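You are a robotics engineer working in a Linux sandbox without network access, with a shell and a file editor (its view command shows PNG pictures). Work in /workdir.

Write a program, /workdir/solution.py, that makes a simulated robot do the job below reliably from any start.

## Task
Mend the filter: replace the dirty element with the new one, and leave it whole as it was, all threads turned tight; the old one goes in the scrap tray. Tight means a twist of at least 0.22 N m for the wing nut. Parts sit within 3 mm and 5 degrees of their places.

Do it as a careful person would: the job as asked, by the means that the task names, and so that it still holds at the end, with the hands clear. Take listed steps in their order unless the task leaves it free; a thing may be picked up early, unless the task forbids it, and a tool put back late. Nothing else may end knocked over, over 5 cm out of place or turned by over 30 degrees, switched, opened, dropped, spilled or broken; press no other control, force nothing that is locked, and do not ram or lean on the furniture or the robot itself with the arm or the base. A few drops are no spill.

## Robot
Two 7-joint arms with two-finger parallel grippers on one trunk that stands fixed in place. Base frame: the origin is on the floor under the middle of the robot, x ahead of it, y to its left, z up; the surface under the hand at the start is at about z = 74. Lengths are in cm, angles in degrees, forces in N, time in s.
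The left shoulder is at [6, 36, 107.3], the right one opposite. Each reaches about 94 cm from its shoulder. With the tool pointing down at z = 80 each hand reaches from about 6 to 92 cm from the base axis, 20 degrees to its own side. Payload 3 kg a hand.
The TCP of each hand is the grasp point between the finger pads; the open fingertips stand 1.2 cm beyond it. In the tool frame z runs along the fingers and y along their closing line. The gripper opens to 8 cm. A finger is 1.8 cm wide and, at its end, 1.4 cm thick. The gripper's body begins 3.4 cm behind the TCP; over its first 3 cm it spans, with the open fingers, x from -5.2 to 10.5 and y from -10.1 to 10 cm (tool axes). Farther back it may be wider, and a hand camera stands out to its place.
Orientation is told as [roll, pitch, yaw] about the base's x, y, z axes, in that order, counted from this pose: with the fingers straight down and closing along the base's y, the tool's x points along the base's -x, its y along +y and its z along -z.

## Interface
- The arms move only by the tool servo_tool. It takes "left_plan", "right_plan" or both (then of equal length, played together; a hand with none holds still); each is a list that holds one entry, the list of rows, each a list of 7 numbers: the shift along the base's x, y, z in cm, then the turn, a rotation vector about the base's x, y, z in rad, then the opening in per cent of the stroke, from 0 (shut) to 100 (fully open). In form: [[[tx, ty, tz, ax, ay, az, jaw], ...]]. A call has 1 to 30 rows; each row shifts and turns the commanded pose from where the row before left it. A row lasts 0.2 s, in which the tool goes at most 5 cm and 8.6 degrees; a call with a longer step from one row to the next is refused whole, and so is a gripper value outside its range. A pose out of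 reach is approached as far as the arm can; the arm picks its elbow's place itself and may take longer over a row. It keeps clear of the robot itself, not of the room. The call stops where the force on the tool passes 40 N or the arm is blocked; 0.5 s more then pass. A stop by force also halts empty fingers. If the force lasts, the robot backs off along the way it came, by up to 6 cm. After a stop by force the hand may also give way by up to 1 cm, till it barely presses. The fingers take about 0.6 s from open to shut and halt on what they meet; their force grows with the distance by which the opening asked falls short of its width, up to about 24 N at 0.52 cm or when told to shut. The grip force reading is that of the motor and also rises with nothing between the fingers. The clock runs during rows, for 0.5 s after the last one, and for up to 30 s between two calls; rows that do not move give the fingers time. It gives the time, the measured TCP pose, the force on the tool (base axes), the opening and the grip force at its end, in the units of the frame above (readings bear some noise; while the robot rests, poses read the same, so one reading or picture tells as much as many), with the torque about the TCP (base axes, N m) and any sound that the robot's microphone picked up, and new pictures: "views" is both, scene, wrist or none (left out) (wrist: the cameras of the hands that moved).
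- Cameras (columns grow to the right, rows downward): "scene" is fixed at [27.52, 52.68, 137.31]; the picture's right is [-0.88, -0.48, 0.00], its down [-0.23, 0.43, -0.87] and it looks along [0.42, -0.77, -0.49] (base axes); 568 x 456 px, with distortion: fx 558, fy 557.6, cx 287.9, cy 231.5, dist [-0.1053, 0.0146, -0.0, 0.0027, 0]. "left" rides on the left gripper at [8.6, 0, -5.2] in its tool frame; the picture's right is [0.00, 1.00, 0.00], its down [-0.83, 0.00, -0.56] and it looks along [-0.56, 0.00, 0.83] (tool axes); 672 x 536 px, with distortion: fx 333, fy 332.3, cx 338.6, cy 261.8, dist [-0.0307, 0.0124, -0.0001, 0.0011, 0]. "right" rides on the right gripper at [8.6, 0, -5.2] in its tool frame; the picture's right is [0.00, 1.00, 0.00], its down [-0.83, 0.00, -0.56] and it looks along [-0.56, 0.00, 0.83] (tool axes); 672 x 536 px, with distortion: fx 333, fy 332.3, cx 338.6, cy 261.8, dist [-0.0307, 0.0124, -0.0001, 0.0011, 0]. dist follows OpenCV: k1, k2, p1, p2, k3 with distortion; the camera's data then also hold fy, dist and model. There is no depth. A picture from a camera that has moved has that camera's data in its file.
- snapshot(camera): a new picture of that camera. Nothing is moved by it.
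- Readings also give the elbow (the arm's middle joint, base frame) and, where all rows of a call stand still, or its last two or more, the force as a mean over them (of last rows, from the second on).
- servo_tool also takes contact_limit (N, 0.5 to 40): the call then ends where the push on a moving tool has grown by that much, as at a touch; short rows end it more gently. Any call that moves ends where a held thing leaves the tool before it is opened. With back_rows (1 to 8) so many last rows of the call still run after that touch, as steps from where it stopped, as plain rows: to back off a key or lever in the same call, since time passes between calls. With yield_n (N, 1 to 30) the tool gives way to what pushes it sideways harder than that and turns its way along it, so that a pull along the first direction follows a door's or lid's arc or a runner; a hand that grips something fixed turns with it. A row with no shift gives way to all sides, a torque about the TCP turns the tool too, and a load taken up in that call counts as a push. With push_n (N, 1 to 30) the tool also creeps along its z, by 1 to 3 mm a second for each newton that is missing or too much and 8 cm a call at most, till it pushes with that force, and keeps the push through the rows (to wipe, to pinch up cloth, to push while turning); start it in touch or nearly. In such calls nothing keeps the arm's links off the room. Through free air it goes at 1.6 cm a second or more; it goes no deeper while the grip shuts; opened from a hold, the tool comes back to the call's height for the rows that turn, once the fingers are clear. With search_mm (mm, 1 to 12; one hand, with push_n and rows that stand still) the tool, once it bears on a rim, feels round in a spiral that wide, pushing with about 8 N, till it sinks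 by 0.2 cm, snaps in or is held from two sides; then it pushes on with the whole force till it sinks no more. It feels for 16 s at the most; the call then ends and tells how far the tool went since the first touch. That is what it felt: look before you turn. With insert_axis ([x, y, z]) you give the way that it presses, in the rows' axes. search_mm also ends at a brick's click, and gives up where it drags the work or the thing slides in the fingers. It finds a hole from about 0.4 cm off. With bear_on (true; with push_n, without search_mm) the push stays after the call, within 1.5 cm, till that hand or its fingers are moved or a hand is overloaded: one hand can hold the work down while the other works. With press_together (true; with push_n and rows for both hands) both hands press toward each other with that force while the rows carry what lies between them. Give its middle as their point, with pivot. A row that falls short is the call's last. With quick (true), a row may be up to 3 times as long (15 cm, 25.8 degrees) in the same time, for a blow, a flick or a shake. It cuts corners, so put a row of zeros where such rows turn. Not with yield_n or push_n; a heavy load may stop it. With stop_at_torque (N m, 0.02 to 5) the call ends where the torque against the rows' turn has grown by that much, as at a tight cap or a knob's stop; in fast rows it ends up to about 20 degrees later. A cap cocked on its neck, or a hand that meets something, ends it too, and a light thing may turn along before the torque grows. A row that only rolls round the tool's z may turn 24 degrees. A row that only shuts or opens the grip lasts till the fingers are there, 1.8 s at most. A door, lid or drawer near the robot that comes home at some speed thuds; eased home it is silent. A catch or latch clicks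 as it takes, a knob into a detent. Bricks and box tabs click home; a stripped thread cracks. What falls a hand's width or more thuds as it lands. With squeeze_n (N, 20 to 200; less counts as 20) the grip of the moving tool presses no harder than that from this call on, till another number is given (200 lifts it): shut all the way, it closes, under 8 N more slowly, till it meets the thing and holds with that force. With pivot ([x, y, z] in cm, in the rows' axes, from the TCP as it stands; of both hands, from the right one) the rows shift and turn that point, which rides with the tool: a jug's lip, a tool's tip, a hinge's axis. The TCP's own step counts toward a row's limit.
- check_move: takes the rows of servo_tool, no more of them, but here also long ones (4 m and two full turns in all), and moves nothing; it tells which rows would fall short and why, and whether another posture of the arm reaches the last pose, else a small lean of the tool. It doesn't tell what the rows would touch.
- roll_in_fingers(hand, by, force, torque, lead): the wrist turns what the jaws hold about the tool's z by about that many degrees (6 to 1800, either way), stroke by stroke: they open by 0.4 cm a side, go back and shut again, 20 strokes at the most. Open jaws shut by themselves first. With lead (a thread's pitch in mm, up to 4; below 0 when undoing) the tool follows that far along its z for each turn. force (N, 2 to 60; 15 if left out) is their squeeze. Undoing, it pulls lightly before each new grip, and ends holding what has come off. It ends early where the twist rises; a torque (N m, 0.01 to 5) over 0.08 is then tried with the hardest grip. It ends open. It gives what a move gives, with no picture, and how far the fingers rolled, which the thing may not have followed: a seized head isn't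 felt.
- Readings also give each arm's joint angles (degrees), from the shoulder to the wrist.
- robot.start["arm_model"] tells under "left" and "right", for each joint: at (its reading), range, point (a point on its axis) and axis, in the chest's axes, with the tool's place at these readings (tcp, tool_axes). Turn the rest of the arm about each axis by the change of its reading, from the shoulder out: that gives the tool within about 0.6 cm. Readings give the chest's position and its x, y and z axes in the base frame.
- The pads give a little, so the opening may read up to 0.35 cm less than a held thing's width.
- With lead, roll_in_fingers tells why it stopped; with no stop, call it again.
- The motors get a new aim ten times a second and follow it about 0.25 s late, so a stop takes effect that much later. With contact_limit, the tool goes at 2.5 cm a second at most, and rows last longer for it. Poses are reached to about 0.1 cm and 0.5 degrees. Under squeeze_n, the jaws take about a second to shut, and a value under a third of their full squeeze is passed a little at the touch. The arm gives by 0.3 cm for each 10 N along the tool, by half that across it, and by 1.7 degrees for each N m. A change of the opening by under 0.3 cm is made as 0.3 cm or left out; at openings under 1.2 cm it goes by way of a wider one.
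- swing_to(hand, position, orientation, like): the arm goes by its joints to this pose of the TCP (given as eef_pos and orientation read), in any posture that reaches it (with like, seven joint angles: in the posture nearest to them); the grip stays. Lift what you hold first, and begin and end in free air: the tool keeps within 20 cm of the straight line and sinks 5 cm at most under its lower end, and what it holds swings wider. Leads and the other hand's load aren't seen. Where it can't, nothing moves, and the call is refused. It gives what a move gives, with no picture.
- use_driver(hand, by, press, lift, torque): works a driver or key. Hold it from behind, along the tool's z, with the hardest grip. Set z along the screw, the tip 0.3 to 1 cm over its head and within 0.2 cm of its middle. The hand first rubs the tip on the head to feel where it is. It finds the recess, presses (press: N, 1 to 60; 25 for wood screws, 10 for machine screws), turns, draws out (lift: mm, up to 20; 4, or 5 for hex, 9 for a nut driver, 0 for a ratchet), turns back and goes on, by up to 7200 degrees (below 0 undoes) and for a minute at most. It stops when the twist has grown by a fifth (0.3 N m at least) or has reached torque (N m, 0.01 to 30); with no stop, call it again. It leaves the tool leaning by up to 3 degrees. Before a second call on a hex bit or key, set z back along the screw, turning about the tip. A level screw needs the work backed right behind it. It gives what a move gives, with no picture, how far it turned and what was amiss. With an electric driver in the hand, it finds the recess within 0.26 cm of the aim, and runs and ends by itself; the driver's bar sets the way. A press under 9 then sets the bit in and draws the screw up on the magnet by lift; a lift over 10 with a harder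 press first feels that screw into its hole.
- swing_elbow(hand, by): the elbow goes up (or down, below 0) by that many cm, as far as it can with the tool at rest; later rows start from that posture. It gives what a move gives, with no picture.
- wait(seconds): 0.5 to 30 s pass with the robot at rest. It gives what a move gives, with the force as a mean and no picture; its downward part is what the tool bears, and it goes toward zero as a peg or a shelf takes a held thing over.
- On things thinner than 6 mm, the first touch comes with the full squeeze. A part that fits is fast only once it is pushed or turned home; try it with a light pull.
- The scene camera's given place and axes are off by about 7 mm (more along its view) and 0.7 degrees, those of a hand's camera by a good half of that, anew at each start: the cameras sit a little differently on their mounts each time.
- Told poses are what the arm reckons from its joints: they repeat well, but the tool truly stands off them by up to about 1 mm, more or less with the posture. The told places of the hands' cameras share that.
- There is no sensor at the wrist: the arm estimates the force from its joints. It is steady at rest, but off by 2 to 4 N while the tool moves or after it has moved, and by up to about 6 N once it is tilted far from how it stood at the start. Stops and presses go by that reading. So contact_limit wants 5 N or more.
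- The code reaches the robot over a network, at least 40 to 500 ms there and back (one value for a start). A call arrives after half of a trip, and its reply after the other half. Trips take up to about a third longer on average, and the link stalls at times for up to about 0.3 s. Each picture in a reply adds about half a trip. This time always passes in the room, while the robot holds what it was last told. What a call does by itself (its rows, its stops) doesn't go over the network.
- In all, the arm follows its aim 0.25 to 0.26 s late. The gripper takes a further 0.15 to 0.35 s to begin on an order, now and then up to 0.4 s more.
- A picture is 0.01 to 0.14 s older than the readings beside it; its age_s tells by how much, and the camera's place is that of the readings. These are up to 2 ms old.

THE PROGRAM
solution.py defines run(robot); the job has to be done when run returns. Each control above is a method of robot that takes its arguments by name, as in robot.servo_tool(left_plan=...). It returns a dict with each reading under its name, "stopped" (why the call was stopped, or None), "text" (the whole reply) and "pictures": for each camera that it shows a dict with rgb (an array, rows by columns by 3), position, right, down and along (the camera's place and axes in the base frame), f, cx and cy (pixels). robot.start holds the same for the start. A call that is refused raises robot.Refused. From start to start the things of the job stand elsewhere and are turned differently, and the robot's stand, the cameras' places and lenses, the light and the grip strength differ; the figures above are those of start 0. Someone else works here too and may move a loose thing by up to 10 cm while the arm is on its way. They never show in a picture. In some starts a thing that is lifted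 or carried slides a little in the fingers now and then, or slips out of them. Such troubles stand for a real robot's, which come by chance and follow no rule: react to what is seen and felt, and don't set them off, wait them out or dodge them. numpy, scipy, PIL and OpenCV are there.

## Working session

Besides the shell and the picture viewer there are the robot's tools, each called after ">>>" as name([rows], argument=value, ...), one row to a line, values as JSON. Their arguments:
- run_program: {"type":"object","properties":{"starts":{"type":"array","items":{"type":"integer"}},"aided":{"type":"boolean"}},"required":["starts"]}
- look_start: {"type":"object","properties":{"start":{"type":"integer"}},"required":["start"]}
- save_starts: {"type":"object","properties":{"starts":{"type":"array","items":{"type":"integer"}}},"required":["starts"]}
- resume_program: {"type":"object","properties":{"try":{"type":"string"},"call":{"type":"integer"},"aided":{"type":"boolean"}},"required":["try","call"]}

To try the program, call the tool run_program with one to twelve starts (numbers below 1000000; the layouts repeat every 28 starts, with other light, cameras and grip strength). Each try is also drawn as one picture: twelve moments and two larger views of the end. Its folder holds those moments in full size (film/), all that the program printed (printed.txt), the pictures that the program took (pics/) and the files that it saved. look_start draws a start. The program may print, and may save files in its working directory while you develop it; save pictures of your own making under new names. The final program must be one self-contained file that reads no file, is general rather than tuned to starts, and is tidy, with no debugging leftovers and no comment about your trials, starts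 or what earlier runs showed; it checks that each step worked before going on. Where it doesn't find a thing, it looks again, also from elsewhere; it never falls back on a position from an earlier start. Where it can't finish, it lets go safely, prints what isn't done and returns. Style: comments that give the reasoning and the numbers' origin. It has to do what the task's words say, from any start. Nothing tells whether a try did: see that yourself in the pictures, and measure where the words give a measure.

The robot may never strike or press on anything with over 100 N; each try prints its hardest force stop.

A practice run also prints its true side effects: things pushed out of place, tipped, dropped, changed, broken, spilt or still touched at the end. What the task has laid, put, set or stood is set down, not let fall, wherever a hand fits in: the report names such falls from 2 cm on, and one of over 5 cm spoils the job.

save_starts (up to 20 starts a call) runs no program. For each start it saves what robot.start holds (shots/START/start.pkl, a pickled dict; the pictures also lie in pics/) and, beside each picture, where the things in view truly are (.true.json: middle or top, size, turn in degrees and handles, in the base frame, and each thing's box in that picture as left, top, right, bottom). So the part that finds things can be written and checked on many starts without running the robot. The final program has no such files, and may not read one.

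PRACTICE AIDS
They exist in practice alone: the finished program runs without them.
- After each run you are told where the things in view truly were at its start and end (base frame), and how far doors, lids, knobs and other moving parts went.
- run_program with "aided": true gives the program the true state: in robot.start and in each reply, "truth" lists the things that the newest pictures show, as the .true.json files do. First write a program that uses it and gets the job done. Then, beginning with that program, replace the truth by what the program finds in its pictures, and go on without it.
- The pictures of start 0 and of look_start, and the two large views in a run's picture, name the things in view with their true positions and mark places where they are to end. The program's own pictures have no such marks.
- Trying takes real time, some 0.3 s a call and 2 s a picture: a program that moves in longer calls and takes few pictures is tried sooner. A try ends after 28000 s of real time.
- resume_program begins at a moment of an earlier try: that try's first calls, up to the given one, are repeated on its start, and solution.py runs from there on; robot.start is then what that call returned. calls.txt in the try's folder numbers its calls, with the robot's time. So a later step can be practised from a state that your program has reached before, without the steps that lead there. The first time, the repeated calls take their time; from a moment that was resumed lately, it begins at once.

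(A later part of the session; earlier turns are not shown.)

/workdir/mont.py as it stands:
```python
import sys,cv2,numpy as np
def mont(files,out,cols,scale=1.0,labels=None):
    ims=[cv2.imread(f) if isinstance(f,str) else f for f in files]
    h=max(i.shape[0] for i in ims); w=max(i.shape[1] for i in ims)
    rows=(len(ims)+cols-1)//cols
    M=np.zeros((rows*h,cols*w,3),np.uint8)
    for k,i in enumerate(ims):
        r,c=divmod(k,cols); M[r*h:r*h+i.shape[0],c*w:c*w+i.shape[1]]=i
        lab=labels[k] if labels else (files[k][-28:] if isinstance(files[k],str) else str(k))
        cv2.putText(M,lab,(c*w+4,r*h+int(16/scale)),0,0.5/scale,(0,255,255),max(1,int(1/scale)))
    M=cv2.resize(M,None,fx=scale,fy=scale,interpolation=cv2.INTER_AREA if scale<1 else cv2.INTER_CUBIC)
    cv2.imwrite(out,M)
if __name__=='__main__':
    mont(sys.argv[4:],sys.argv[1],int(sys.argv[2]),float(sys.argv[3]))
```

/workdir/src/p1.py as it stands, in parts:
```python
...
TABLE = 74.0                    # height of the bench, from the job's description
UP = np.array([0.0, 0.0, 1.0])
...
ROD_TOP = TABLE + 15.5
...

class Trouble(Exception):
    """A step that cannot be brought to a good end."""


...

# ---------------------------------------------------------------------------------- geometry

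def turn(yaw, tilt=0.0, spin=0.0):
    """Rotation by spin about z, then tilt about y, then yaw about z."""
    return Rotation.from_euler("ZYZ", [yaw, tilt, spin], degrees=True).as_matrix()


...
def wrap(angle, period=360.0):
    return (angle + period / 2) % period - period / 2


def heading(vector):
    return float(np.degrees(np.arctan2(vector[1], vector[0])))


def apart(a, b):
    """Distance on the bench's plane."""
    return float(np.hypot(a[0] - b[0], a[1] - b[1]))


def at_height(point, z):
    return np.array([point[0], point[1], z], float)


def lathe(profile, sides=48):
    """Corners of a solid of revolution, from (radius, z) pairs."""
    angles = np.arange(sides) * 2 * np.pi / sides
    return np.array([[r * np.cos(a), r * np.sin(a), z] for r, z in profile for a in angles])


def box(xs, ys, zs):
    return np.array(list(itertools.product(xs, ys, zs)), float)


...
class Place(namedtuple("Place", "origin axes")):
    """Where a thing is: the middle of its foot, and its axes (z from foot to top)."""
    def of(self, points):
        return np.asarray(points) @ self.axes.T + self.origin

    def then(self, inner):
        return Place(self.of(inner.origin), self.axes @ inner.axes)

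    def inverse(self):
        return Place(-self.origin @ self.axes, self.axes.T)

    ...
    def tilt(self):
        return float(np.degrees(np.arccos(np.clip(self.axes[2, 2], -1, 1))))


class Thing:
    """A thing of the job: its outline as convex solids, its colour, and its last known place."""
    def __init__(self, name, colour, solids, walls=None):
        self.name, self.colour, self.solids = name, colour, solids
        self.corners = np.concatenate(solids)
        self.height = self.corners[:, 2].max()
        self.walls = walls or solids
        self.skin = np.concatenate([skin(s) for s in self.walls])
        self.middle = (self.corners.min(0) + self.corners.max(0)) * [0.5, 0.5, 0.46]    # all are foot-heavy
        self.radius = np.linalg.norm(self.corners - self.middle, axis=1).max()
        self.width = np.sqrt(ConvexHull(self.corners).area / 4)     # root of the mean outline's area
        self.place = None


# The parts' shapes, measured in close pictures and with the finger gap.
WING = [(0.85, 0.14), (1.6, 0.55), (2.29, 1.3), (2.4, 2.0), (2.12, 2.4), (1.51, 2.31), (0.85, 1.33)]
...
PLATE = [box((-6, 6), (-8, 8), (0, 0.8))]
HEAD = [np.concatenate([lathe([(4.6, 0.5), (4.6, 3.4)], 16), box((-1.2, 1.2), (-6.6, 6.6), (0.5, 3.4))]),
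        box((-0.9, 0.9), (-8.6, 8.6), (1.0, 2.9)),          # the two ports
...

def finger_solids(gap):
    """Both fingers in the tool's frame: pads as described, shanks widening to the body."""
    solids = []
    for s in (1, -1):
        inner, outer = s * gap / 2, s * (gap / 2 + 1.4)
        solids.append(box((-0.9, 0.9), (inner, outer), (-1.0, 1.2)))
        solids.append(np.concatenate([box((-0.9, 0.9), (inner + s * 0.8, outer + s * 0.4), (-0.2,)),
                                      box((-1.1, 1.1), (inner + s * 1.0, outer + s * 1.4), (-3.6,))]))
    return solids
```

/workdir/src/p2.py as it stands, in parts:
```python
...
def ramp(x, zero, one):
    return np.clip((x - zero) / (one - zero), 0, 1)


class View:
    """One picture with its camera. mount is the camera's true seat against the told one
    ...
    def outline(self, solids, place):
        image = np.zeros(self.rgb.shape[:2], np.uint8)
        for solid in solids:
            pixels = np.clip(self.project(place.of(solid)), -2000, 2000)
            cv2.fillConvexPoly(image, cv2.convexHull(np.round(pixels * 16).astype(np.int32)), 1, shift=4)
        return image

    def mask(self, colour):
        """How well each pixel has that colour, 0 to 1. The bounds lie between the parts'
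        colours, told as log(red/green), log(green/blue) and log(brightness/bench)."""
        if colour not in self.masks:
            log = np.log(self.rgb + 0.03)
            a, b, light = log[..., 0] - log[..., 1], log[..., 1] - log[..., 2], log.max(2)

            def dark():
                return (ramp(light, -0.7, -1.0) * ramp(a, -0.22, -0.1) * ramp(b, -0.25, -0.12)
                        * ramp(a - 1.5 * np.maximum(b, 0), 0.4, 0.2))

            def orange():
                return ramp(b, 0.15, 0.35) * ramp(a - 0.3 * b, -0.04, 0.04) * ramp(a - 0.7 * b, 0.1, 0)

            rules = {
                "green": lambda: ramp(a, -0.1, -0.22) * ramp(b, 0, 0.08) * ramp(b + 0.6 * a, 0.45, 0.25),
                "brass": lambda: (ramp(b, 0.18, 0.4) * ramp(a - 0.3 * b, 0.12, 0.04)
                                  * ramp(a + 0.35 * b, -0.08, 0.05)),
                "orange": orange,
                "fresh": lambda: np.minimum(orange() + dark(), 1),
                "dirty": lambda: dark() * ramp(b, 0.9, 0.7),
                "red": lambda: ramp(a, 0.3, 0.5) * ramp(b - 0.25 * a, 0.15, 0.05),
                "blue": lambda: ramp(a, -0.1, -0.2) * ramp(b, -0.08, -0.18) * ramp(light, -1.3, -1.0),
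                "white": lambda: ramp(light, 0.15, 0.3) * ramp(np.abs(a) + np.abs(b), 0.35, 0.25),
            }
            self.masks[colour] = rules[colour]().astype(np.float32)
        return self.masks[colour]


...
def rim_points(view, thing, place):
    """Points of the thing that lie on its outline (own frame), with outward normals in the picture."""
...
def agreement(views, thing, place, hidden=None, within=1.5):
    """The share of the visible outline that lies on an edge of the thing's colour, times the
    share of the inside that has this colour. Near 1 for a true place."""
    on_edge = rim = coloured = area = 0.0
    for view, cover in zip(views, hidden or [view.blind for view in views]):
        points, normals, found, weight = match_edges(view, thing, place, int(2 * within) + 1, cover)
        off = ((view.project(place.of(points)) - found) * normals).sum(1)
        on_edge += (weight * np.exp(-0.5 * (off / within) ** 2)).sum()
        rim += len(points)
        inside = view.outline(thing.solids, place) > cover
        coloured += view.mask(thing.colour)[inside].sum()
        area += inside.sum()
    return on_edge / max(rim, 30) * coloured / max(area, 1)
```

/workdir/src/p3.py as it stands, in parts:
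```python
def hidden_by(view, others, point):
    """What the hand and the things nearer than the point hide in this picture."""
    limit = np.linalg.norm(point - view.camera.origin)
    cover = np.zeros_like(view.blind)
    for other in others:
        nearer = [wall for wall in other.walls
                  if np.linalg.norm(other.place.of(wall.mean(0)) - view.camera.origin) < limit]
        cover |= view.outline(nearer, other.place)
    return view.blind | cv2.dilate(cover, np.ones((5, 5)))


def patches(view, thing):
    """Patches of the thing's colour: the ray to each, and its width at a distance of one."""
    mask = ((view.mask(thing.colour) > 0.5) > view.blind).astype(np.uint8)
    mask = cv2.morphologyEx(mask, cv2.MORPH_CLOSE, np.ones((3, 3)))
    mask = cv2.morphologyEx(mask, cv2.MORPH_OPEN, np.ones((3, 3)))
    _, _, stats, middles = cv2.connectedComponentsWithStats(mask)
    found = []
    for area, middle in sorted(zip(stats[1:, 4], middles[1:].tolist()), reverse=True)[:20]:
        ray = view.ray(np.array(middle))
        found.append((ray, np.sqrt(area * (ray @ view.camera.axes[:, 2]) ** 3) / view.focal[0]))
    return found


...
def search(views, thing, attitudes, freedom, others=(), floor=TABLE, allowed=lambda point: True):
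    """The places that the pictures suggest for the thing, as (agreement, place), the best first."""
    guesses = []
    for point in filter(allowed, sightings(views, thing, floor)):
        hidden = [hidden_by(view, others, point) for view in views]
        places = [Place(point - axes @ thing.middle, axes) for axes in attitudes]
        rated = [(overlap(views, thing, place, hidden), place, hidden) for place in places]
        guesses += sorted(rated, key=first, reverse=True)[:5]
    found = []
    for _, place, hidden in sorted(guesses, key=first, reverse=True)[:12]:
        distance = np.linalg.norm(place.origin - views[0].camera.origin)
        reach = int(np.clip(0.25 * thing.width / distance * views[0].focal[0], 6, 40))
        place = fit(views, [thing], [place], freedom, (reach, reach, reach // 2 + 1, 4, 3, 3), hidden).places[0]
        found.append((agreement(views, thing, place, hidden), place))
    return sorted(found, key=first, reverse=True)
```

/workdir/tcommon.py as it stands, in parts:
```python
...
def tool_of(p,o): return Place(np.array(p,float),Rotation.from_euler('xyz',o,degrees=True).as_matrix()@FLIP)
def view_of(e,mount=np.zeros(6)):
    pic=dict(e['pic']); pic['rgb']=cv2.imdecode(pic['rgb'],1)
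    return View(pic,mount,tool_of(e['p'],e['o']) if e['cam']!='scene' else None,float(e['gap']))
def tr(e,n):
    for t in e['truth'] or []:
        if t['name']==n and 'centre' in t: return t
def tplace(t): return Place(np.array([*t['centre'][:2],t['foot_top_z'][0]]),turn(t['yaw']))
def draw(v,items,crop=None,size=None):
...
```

View /workdir/v/a.png

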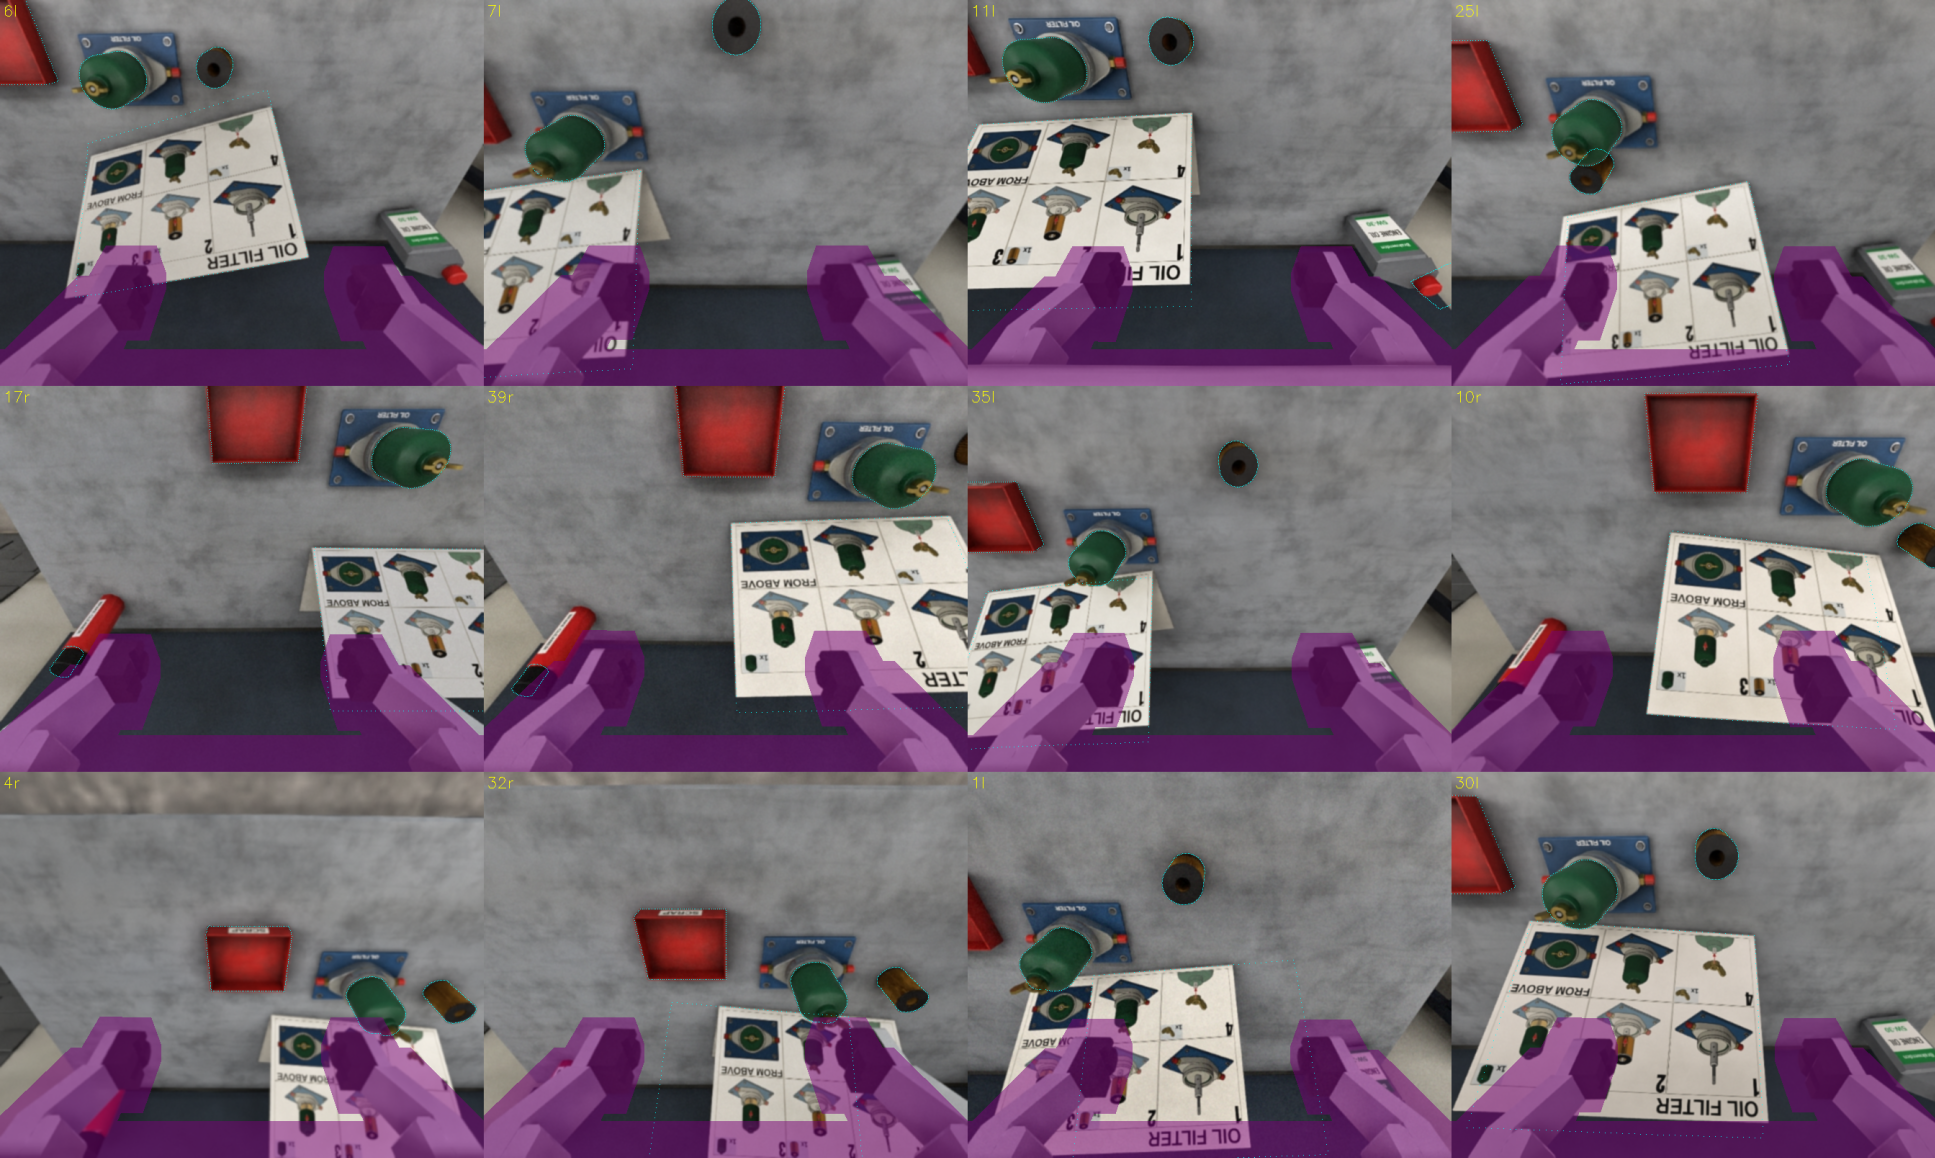

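```bash
cd /workdir && cat > t_leaf.py <<'E'
exec(open('tcommon.py').read())
from scipy.optimize import minimize
def mk(w,d,h): 
    t=Thing.__new__(Thing); t.colour='white'; t.solids=[np.concatenate([box((0,.1),(-w/2,w/2),(0,)),box((d,d+.1),(-w/2,w/2),(h,))])]; t.middle=np.array([d/2,0,h/2]); t.width=24; return t
D=[]
for k in (0,8,13,18,20,22,25):
  s=pickle.load(open(f'shots/{k}/start.pkl','rb'))
  vs=[View(s['pictures'][c],np.zeros(6),tool_of(s[c+'_eef_pos'],s[c+'_orientation'])) for c in ('left','right')]
  r=search(vs[:1],mk(42,19.3,25),[turn(y) for y in range(-30,31,15)],(10,10,.5,.001,.001,30))
  D.append((vs,r[0][1]._replace(origin=at_height(r[0][1].origin,74))))
def cost(x):
    t=mk(*x); a=[]
    for vs,p in D:
        q=fit(vs,[t],[p],(10,10,.001,.001,.001,30),(30,20,10)).places[0]; a.append(agreement(vs,t,q,within=5))
    return -np.mean(a)
r=minimize(cost,[42,19.3,25],method='Nelder-Mead',options=dict(maxfev=90,initial_simplex=np.array([42,19.3,25])+np.vstack([np.zeros(3),-2*np.eye(3)]))); print(r.x,r.fun)
# colour levels
M=pickle.load(open('v/mounts.pkl','rb'))
for f in sorted(M):
    L=pickle.load(open(f,'rb')); out=f[9:16]
    for n in ('new element','dirty element'):
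        cap=[];side=[]
        for e in L:
            t=tr(e,n)
            if e['cam']!=L[0]['cam'] or not t or t['tilt']>2 or e['tag']!='high' or apart(t['centre'],e['p'])>1 or apart((tr(e,'filter bowl') or {'centre':[0,0]})['centre'],e['p'])<1: continue
            v=view_of(e,M[f]); P=tplace(t); a=cv2.erode(v.outline(ELEMENT,P),np.ones((7,7))); c=v.outline([lathe([(2.8,7.2)])],P)
            lg=np.log(v.rgb+.03); F=np.dstack([lg[...,0]-lg[...,1],lg[...,1]-lg[...,2],lg.max(2)])
            out+=f' {n[:3]} cap {np.median(F[(a>0)&(c>0)],0)} side {np.median(F[(a>0)&(c==0)],0)}'; break
    print(out)
E
python3 t_leaf.py
```

```text
[42.07 13.86 28.95] -0.6655346818330773
start0/ new cap [ 0.05  0.05 -1.12] side [ 0.4   0.95 -0.55] dir cap [ 0.1   0.13 -1.18] side [ 0.36  0.32 -1.63]
start1/ new cap [ 0.06  0.04 -1.23] side [ 0.42  0.98 -0.61] dir cap [ 0.1   0.12 -1.25] side [ 0.38  0.26 -1.76]
start10 dir cap [ 0.09  0.13 -1.21] side [ 0.33  0.29 -1.68]
start11 new cap [ 0.05  0.04 -1.04] side [ 0.42  0.93 -0.48] dir cap [ 0.1   0.13 -1.15] side [ 0.34  0.31 -1.72]
start12 new cap [ 0.05  0.06 -1.24] side [ 0.41  0.95 -0.49] dir cap [ 0.1   0.13 -1.18] side [ 0.36  0.31 -1.66]
start3/ dir cap [ 0.1   0.14 -1.15] side [ 0.36  0.32 -1.6 ]
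start4/ new cap [ 0.05  0.04 -1.14] side [ 0.45  0.94 -0.93] dir cap [ 0.1   0.13 -1.2 ] side [ 0.34  0.29 -1.71]
start5/ new cap [ 0.05  0.05 -1.23] side [ 0.39  0.9  -0.56] dir cap [ 0.09  0.13 -1.17] side [ 0.35  0.31 -1.58]
start6/ new cap [ 0.03  0.02 -0.87] side [ 0.39  0.86 -0.81] dir cap [ 0.09  0.13 -1.16] side [ 0.35  0.27 -1.69]
start7/ dir cap [ 0.09  0.13 -1.2 ] side [ 0.34  0.28 -1.81]
start8/ new cap [ 0.07  0.06 -1.18] side [ 0.41  0.98 -0.55] dir cap [ 0.11  0.15 -1.22] side [ 0.38  0.32 -1.6 ]
start9/ dir cap [ 0.11  0.15 -1.19] side [ 0.38  0.33 -1.65]
```

```bash
cd /workdir && cat > t_leaf.py <<'E'
exec(open('tcommon.py').read())
from scipy.optimize import minimize
def mk(w,d,h): 
    t=Thing.__new__(Thing); t.colour='white'; t.solids=[np.concatenate([box((0,.1),(-w/2,w/2),(0,)),box((d,d+.1),(-w/2,w/2),(h,))])]; t.corners=t.solids[0]; t.middle=np.array([d/2,0,h/2]); t.width=24; return t
M=pickle.load(open('v/mounts.pkl','rb')); ims=[]
for f in sorted(M)[:8]:
  L=pickle.load(open(f,'rb')); k=int(f[14:-8])
  s=pickle.load(open(f'shots/{k}/start.pkl','rb'))
  vs=[view_of(e,M[f]) for e in L[:4]]+[View(s['pictures'][c],M[f] if c==L[0]['cam'] else np.zeros(6),tool_of(s[c+'_eef_pos'],s[c+'_orientation'])) for c in ('left','right')]+[View(s['pictures']['scene'],np.zeros(6))]
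  p=search(vs[:1],mk(42,16,27),[turn(y) for y in range(-30,31,15)],(10,10,.5,.001,.001,30))[0][1]; p=p._replace(origin=at_height(p.origin,74))
  def cost(x,ret=0):
    t=mk(42,*x); q=fit(vs,[t],[p],(10,10,.001,.001,.001,30),(30,20,10)).places[0]
    return (t,q) if ret else -agreement(vs,t,q,within=5)
  g=min(itertools.product((12,14,16,18,20),(24,26,28,30)),key=cost)
  r=minimize(cost,g,method='Nelder-Mead',options=dict(maxfev=30,initial_simplex=np.array(g)+np.vstack([np.zeros(2),np.eye(2)]))); print(k,r.x,r.fun)
  if len(ims)<8: ims+=[draw(vs[i],[cost(r.x,1)]) for i in (0,-1)]
mont(ims,'v/a.png',4,.72)
E
python3 t_leaf.py
```

```text
0 [14.66 26.5 ] -0.5463934751805793
1 [14.62 26.84] -0.47082038814639215
10 [14.1  26.77] -0.6037116343864022
11 [13.44 26.9 ] -0.5892506093582204
12 [14.39 26.58] -0.6077128786376629
3 [14.39 27.26] -0.5669140687018321
4 [14.7  28.83] -0.4679958128189306
5 [14.09 27.24] -0.5569122438269096
```

View /workdir/v/a.png

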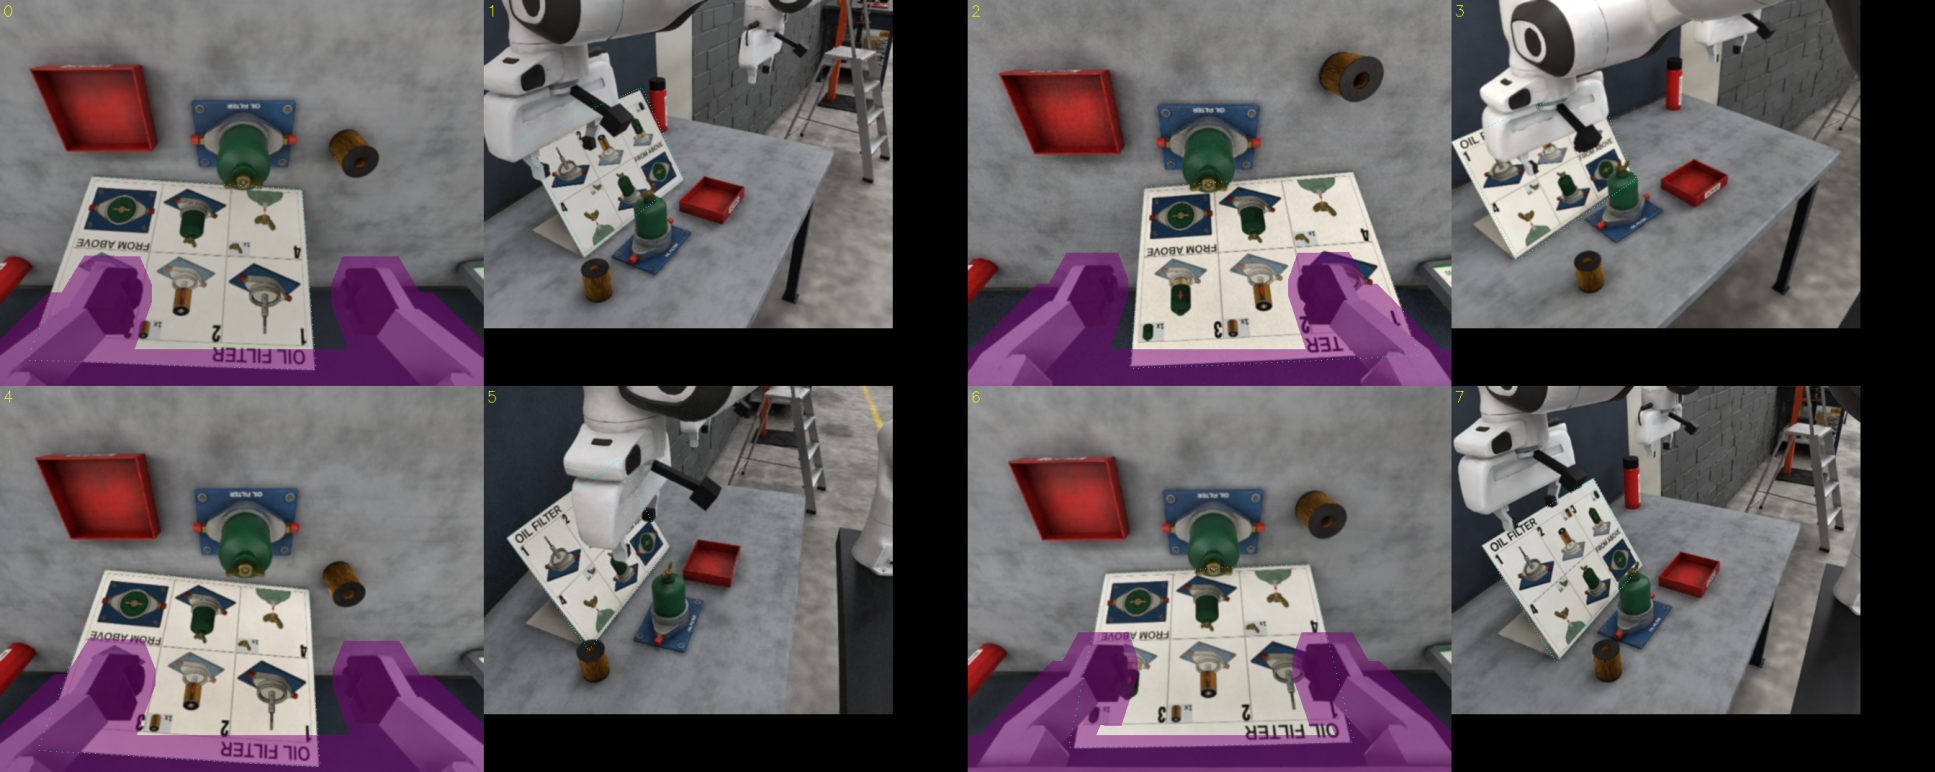

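```bash
cd /workdir && python3 - <<'E'
s=open('src/p1.py').read()
a=s.index('class Trouble'); b=s.index('# ---------------------------------------------------------------------------------- geometry')
s=s[:a]+'''class Mishap(Exception):
    """An attempt went wrong; the step can be tried again after a new look."""


class Trouble(Exception):
    """The job cannot be finished."""


'''+s[b:]
a=s.index('HEAD = [');b=s.index('def finger_solids')
s=s[:a]+'''HEAD = PLATE + [
    np.concatenate([lathe([(4.6, 0.8), (4.6, 4.0)], 16), box((-1.2, 1.2), (-6.6, 6.6), (0.8, 3.4))]),
    box((-0.9, 0.9), (-8.6, 8.6), (1.0, 2.9)),              # the two ports
    lathe([(0.9, 4.0), (0.9, 11.2)], 8),                    # stand pipe and rod
    lathe([(0.4, 11.2), (0.4, ROD_TOP - TABLE)], 8),
    *(box((3.8, 4.3), (-1.1, 1.1), (4.0, 5.1)) @ turn(yaw) for yaw in range(0, 360, 30))]    # the cup's lip
# The leaflet is an A3 board that leans back from its front edge, with a prop behind it.
LEAFLET = [np.concatenate([box((0, 0.1), (-21, 21), (0,)), box((14.2, 14.3), (-21, 21), (26.6,))])]
LEAFLET_ROOM = [np.concatenate([LEAFLET[0], box((19.3,), (-21, 21), (0,))])]

# The gripper in the tool's frame: body and camera as described, and the wrist behind them.
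GRIPPER = [np.concatenate([box((-2.5, 2.5), (-10.2, 10.2), (-3.4,)), box((-5.2, 3.5), (-10.3, 10.3), (-4.3, -11))]),
           np.concatenate([box((6.5, 10.7), (-2.5, 2.5), (-3.9, -8.5)), box((3,), (-1, 1), (-9, -12))]),
           lathe([(5.5, -11), (7.5, -16), (7.5, -28)], 12)]
WRIST = np.array([0.0, 0.0, -21.0])
FOREARM = box((-6, 6), (-8, 8), (0, 35))


'''+s[b:]
s=s.replace('''# The parts' shapes''','''Hold = namedtuple("Hold", "height width")       # a point on a part's axis, and its width there


class Part(Thing):
    """A thing that is carried. pinch is how it is held from above when it stands, holds is
    where it can be held when it has fallen over; up to a tilt of sway it rocks back on its foot."""

    def __init__(self, name, colour, solids, pinch, holds, sway, winged=False, reversible=False):
        super().__init__(name, colour, solids)
        self.pinch, self.holds, self.sway = pinch, holds, sway
        self.winged, self.reversible = winged, reversible
        self.upright = [turn(yaw) for yaw in range(0, 180 if winged else 1, 30)]
        self.attitudes = self.upright + [turn(yaw, tilt) for tilt in (45, 90, 130) for yaw in range(0, 360, 30)]
        self.attitudes += [axes @ turn(0, 180) for axes in self.upright]


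# The parts' shapes''')
s=s.replace('''        self.place = None
''','''        self.upright = [turn(yaw) for yaw in range(-90, 90, 15)]
        self.place = None
''',1)
open('src/p1.py','w').write(s)

s=open('src/p2.py').read()
s=s.replace("ramp(light, -0.7, -1.0)","ramp(light, -0.55, -0.8)")
s=s.replace('''                "orange": orange,
''','''                "pleats": lambda: orange() * ramp(b, 0.55, 0.75),
''')
s=s.replace('''    on_edge = rim = coloured = area = 0.0
''','''    on_edge = rim = whole = coloured = area = 0.0
''').replace('''        rim += len(points)
''','''        rim += len(points)
        whole += len(rim_points(view, thing, place)[0])
''').replace("on_edge / max(rim, 30)","on_edge / max(rim, 0.4 * whole, 30)")
open('src/p2.py','w').write(s)

s=open('src/p3.py').read()
a=s.index('def hidden_by');b=s.index('def patches')
s=s[:a]+'''def hidden_by(view, others, thing, middle):
    """What the hand and the other things hide of a thing whose middle is at that point."""
    eye = view.camera.origin
    foot = max(middle[2] - thing.middle[2] + 0.3, TABLE + 1)
    cover = np.zeros_like(view.blind)
    for other in others:
        walls = [wall for wall in other.walls if other.place.of(wall)[:, 2].max() > foot
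                 and apart(other.place.of(wall.mean(0)), eye) < apart(middle, eye) - 1
                 and ((other.place.of(wall) - eye) @ view.camera.axes[:, 2]).min() > 1]
        cover |= view.outline(walls, other.place)
    return view.blind | cv2.dilate(cover, np.ones((5, 5)))


'''+s[b:]
s=s.replace("hidden_by(view, others, point) for","hidden_by(view, others, thing, point) for")
open('src/p3.py','w').write(s)
E
cat > src/p4.py <<'E'
# ------------------------------------------------------------------------------------ motion
# A pose is (x, y, z, yaw, tilt): the fingers always close along a level line, about which the
# tool tilts, camera up for a positive tilt. So every grasp can be reached from straight above.

FINGERS_DOWN = np.diag([-1.0, 1.0, -1.0])
FACES = np.array([UP, -UP] + [turn(yaw, tilt)[:, 2] for tilt in range(30, 180, 30) for yaw in range(0, 360, 30)])
OPEN = 8.0
REACH = (30.0, 76.0)            # from the shoulder, with the tool pointing down and some to spare


def tool_at(pose):
    return Place(np.array(pose[:3], float), turn(pose[3], pose[4]) @ FINGERS_DOWN)


def raised(pose, by):
    return pose + np.array([0, 0, by, 0, 0])


def rise_needed(solids, points, margin):
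    """How far the solids, given as (corners, place), must go up to keep the margin to the bench
    and the points there and at every greater height. At 0 or below they can come straight down."""
    rise = -np.inf
    for corners, place in solids:
        placed = place.of(corners)
        low, high = placed.min(0) - margin, placed.max(0) + margin
        rise = max(rise, TABLE - low[2])
        near = points[((points[:, :2] > low[:2]) & (points[:, :2] < high[:2])).all(1)]
        depth = (corners @ FACES.T).max(0) + margin - place.inverse().of(near) @ FACES.T
        slope = FACES @ place.axes[2] + 1e-9
        leaves, enters = (-depth / slope)[:, slope < 0].min(1), (-depth / slope)[:, slope > 0].max(1)
        rise = leaves[leaves >= enters].max(initial=rise)
    return rise


class Hand:
    """One arm with its camera. load is the part that it holds, grip that part's place in the tool."""

    def __init__(self, robot, side):
        self.robot, self.side = robot, side
        self.sign = 1 if side == "left" else -1
        self.shoulder = np.array([6.0, 36.0 * self.sign])
        self.mount = np.zeros(6)
        self.opening = OPEN
        self.load = self.grip = self.rod = None
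        self.note(robot.start)

    def note(self, reply):
        position, angles, self.force, self.torque, self.gap = (
            np.array(reply[f"{self.side}_{name}"], float)
            for name in ("eef_pos", "orientation", "ft_force", "wrist_torque", "finger_gap"))
        axes = Rotation.from_euler("xyz", angles, degrees=True).as_matrix() @ FINGERS_DOWN
        self.tool = Place(position, axes)
        self.pose = self.unwound([*position, heading(axes[:, 1]) - 90, heading([-axes[2, 2], axes[2, 0]])])

    def easy_yaw(self, point):
        """The yaw that leaves the last joint in the middle of its range of 328 degrees."""
        return heading(point[:2] - self.shoulder) - 45 * self.sign

    def unwound(self, pose):
        pose = np.array(pose, float)
        pose[3] = self.easy_yaw(pose) + wrap(pose[3] - self.easy_yaw(pose))
        return pose

    def reaches(self, point):
        """Far across the middle it would meet the other arm."""
        return REACH[0] <= apart(point, self.shoulder) <= REACH[1] and point[1] * self.sign > -27

    def nearest(self, point):
        distance = apart(point, self.shoulder)
        return self.shoulder + (point[:2] - self.shoulder) * np.clip(distance, *REACH) / distance

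    def solids(self, pose, gap, with_load=True):
        tool = tool_at(pose)
        wrist = tool.of(WRIST)
        solids = [(corners, tool) for corners in finger_solids(gap) + GRIPPER]
        solids.append((FOREARM, Place(wrist, turn(heading(self.shoulder - wrist[:2]), 65))))
        if self.load and with_load:
            solids += [(corners, tool.then(self.grip)) for corners in self.load.solids]
        return solids

    def rows(self, poses):
        """The robot rounds each row, so each one also makes up for the rounding of those before."""
        rows, aim = [], self.tool
        for goal in map(tool_at, poses):
            shift = np.round(goal.origin - aim.origin, 2)
            twist = np.round(Rotation.from_matrix(goal.axes @ aim.axes.T).as_rotvec(), 3)
            aim = Place(aim.origin + shift, Rotation.from_rotvec(twist).as_matrix() @ aim.axes)
            rows.append([*shift.tolist(), *twist.tolist(), round(float(100 * self.opening / OPEN), 1)])
        return rows

    def along(self, path, step, angle):
        """Evenly spaced poses on the way through the path's poses."""
        path = np.array([self.pose, *path])
        legs = np.diff(path, axis=0)
        lengths = np.maximum(np.linalg.norm(legs[:, :3], axis=1) / step, np.linalg.norm(legs[:, 3:], axis=1) / angle)
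        marks = np.concatenate([[0], np.cumsum(lengths + 1e-9)])
        stops = np.linspace(0, marks[-1], int(np.ceil(marks[-1])) + 1)[1:]
        return np.stack([np.interp(stops, marks, column) for column in path.T], 1)

    def can(self, pose):
        """Whether the arm can go over the pose and come down to it."""
        if abs(wrap(pose[3] - self.easy_yaw(pose))) > 155 or not self.reaches(pose):
            return False
        way = self.along([raised(self.unwound(pose), 10), self.unwound(pose)], 10, 30)
        reply = self.robot.check_move(**{f"{self.side}_plan": [self.rows(way)]})
        return "every row is in reach" in reply["text"]

    def play(self, rows, **options):
        """Runs the rows; tells why they were stopped, or None."""
        for start in range(0, len(rows), 30):
            reply = self.robot.servo_tool(**{f"{self.side}_plan": [rows[start:start + 30]]}, **options)
            self.note(reply)
            stopped = reply["stopped"] or ("out of reach" if "out of reach" in reply["text"] else None)
            if self.load and (self.gap < 0.25 or "left the tool" in (stopped or "")):
                raise Mishap(f"the {self.load.name} slipped")
            if stopped:
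                return stopped
        return None

    def move(self, *path, step=4.0, angle=8.0):
        stopped = self.play(self.rows(self.along(path, step, angle)))
        if stopped:
            raise Mishap(f"the {self.side} arm was stopped: {stopped}")

    def lower(self, pose):
        """Goes down to the pose or to the first touch, the last centimetre at 6 mm a second.
        7 N lies safely above the force reading's error in motion."""
        slow = [raised(pose, h) for h in np.arange(1.08, -0.01, -0.12) if pose[2] + h < self.pose[2]] or [pose]
        return self.play(self.rows([*self.along(slow[:1], 4.0, 8.0), *slow[1:]]), contact_limit=7)

    def set_opening(self, opening):
        self.opening = opening
        self.play([[0.0] * 6 + [round(float(100 * opening / OPEN), 1)]] * 2)

    def wait(self, seconds):
        self.note(self.robot.wait(seconds=seconds))

    def look(self):
        picture = self.robot.snapshot(camera=self.side)["pictures"][self.side]
        return View(picture, self.mount, self.tool, self.gap)


E
```

```text
(no output)
```

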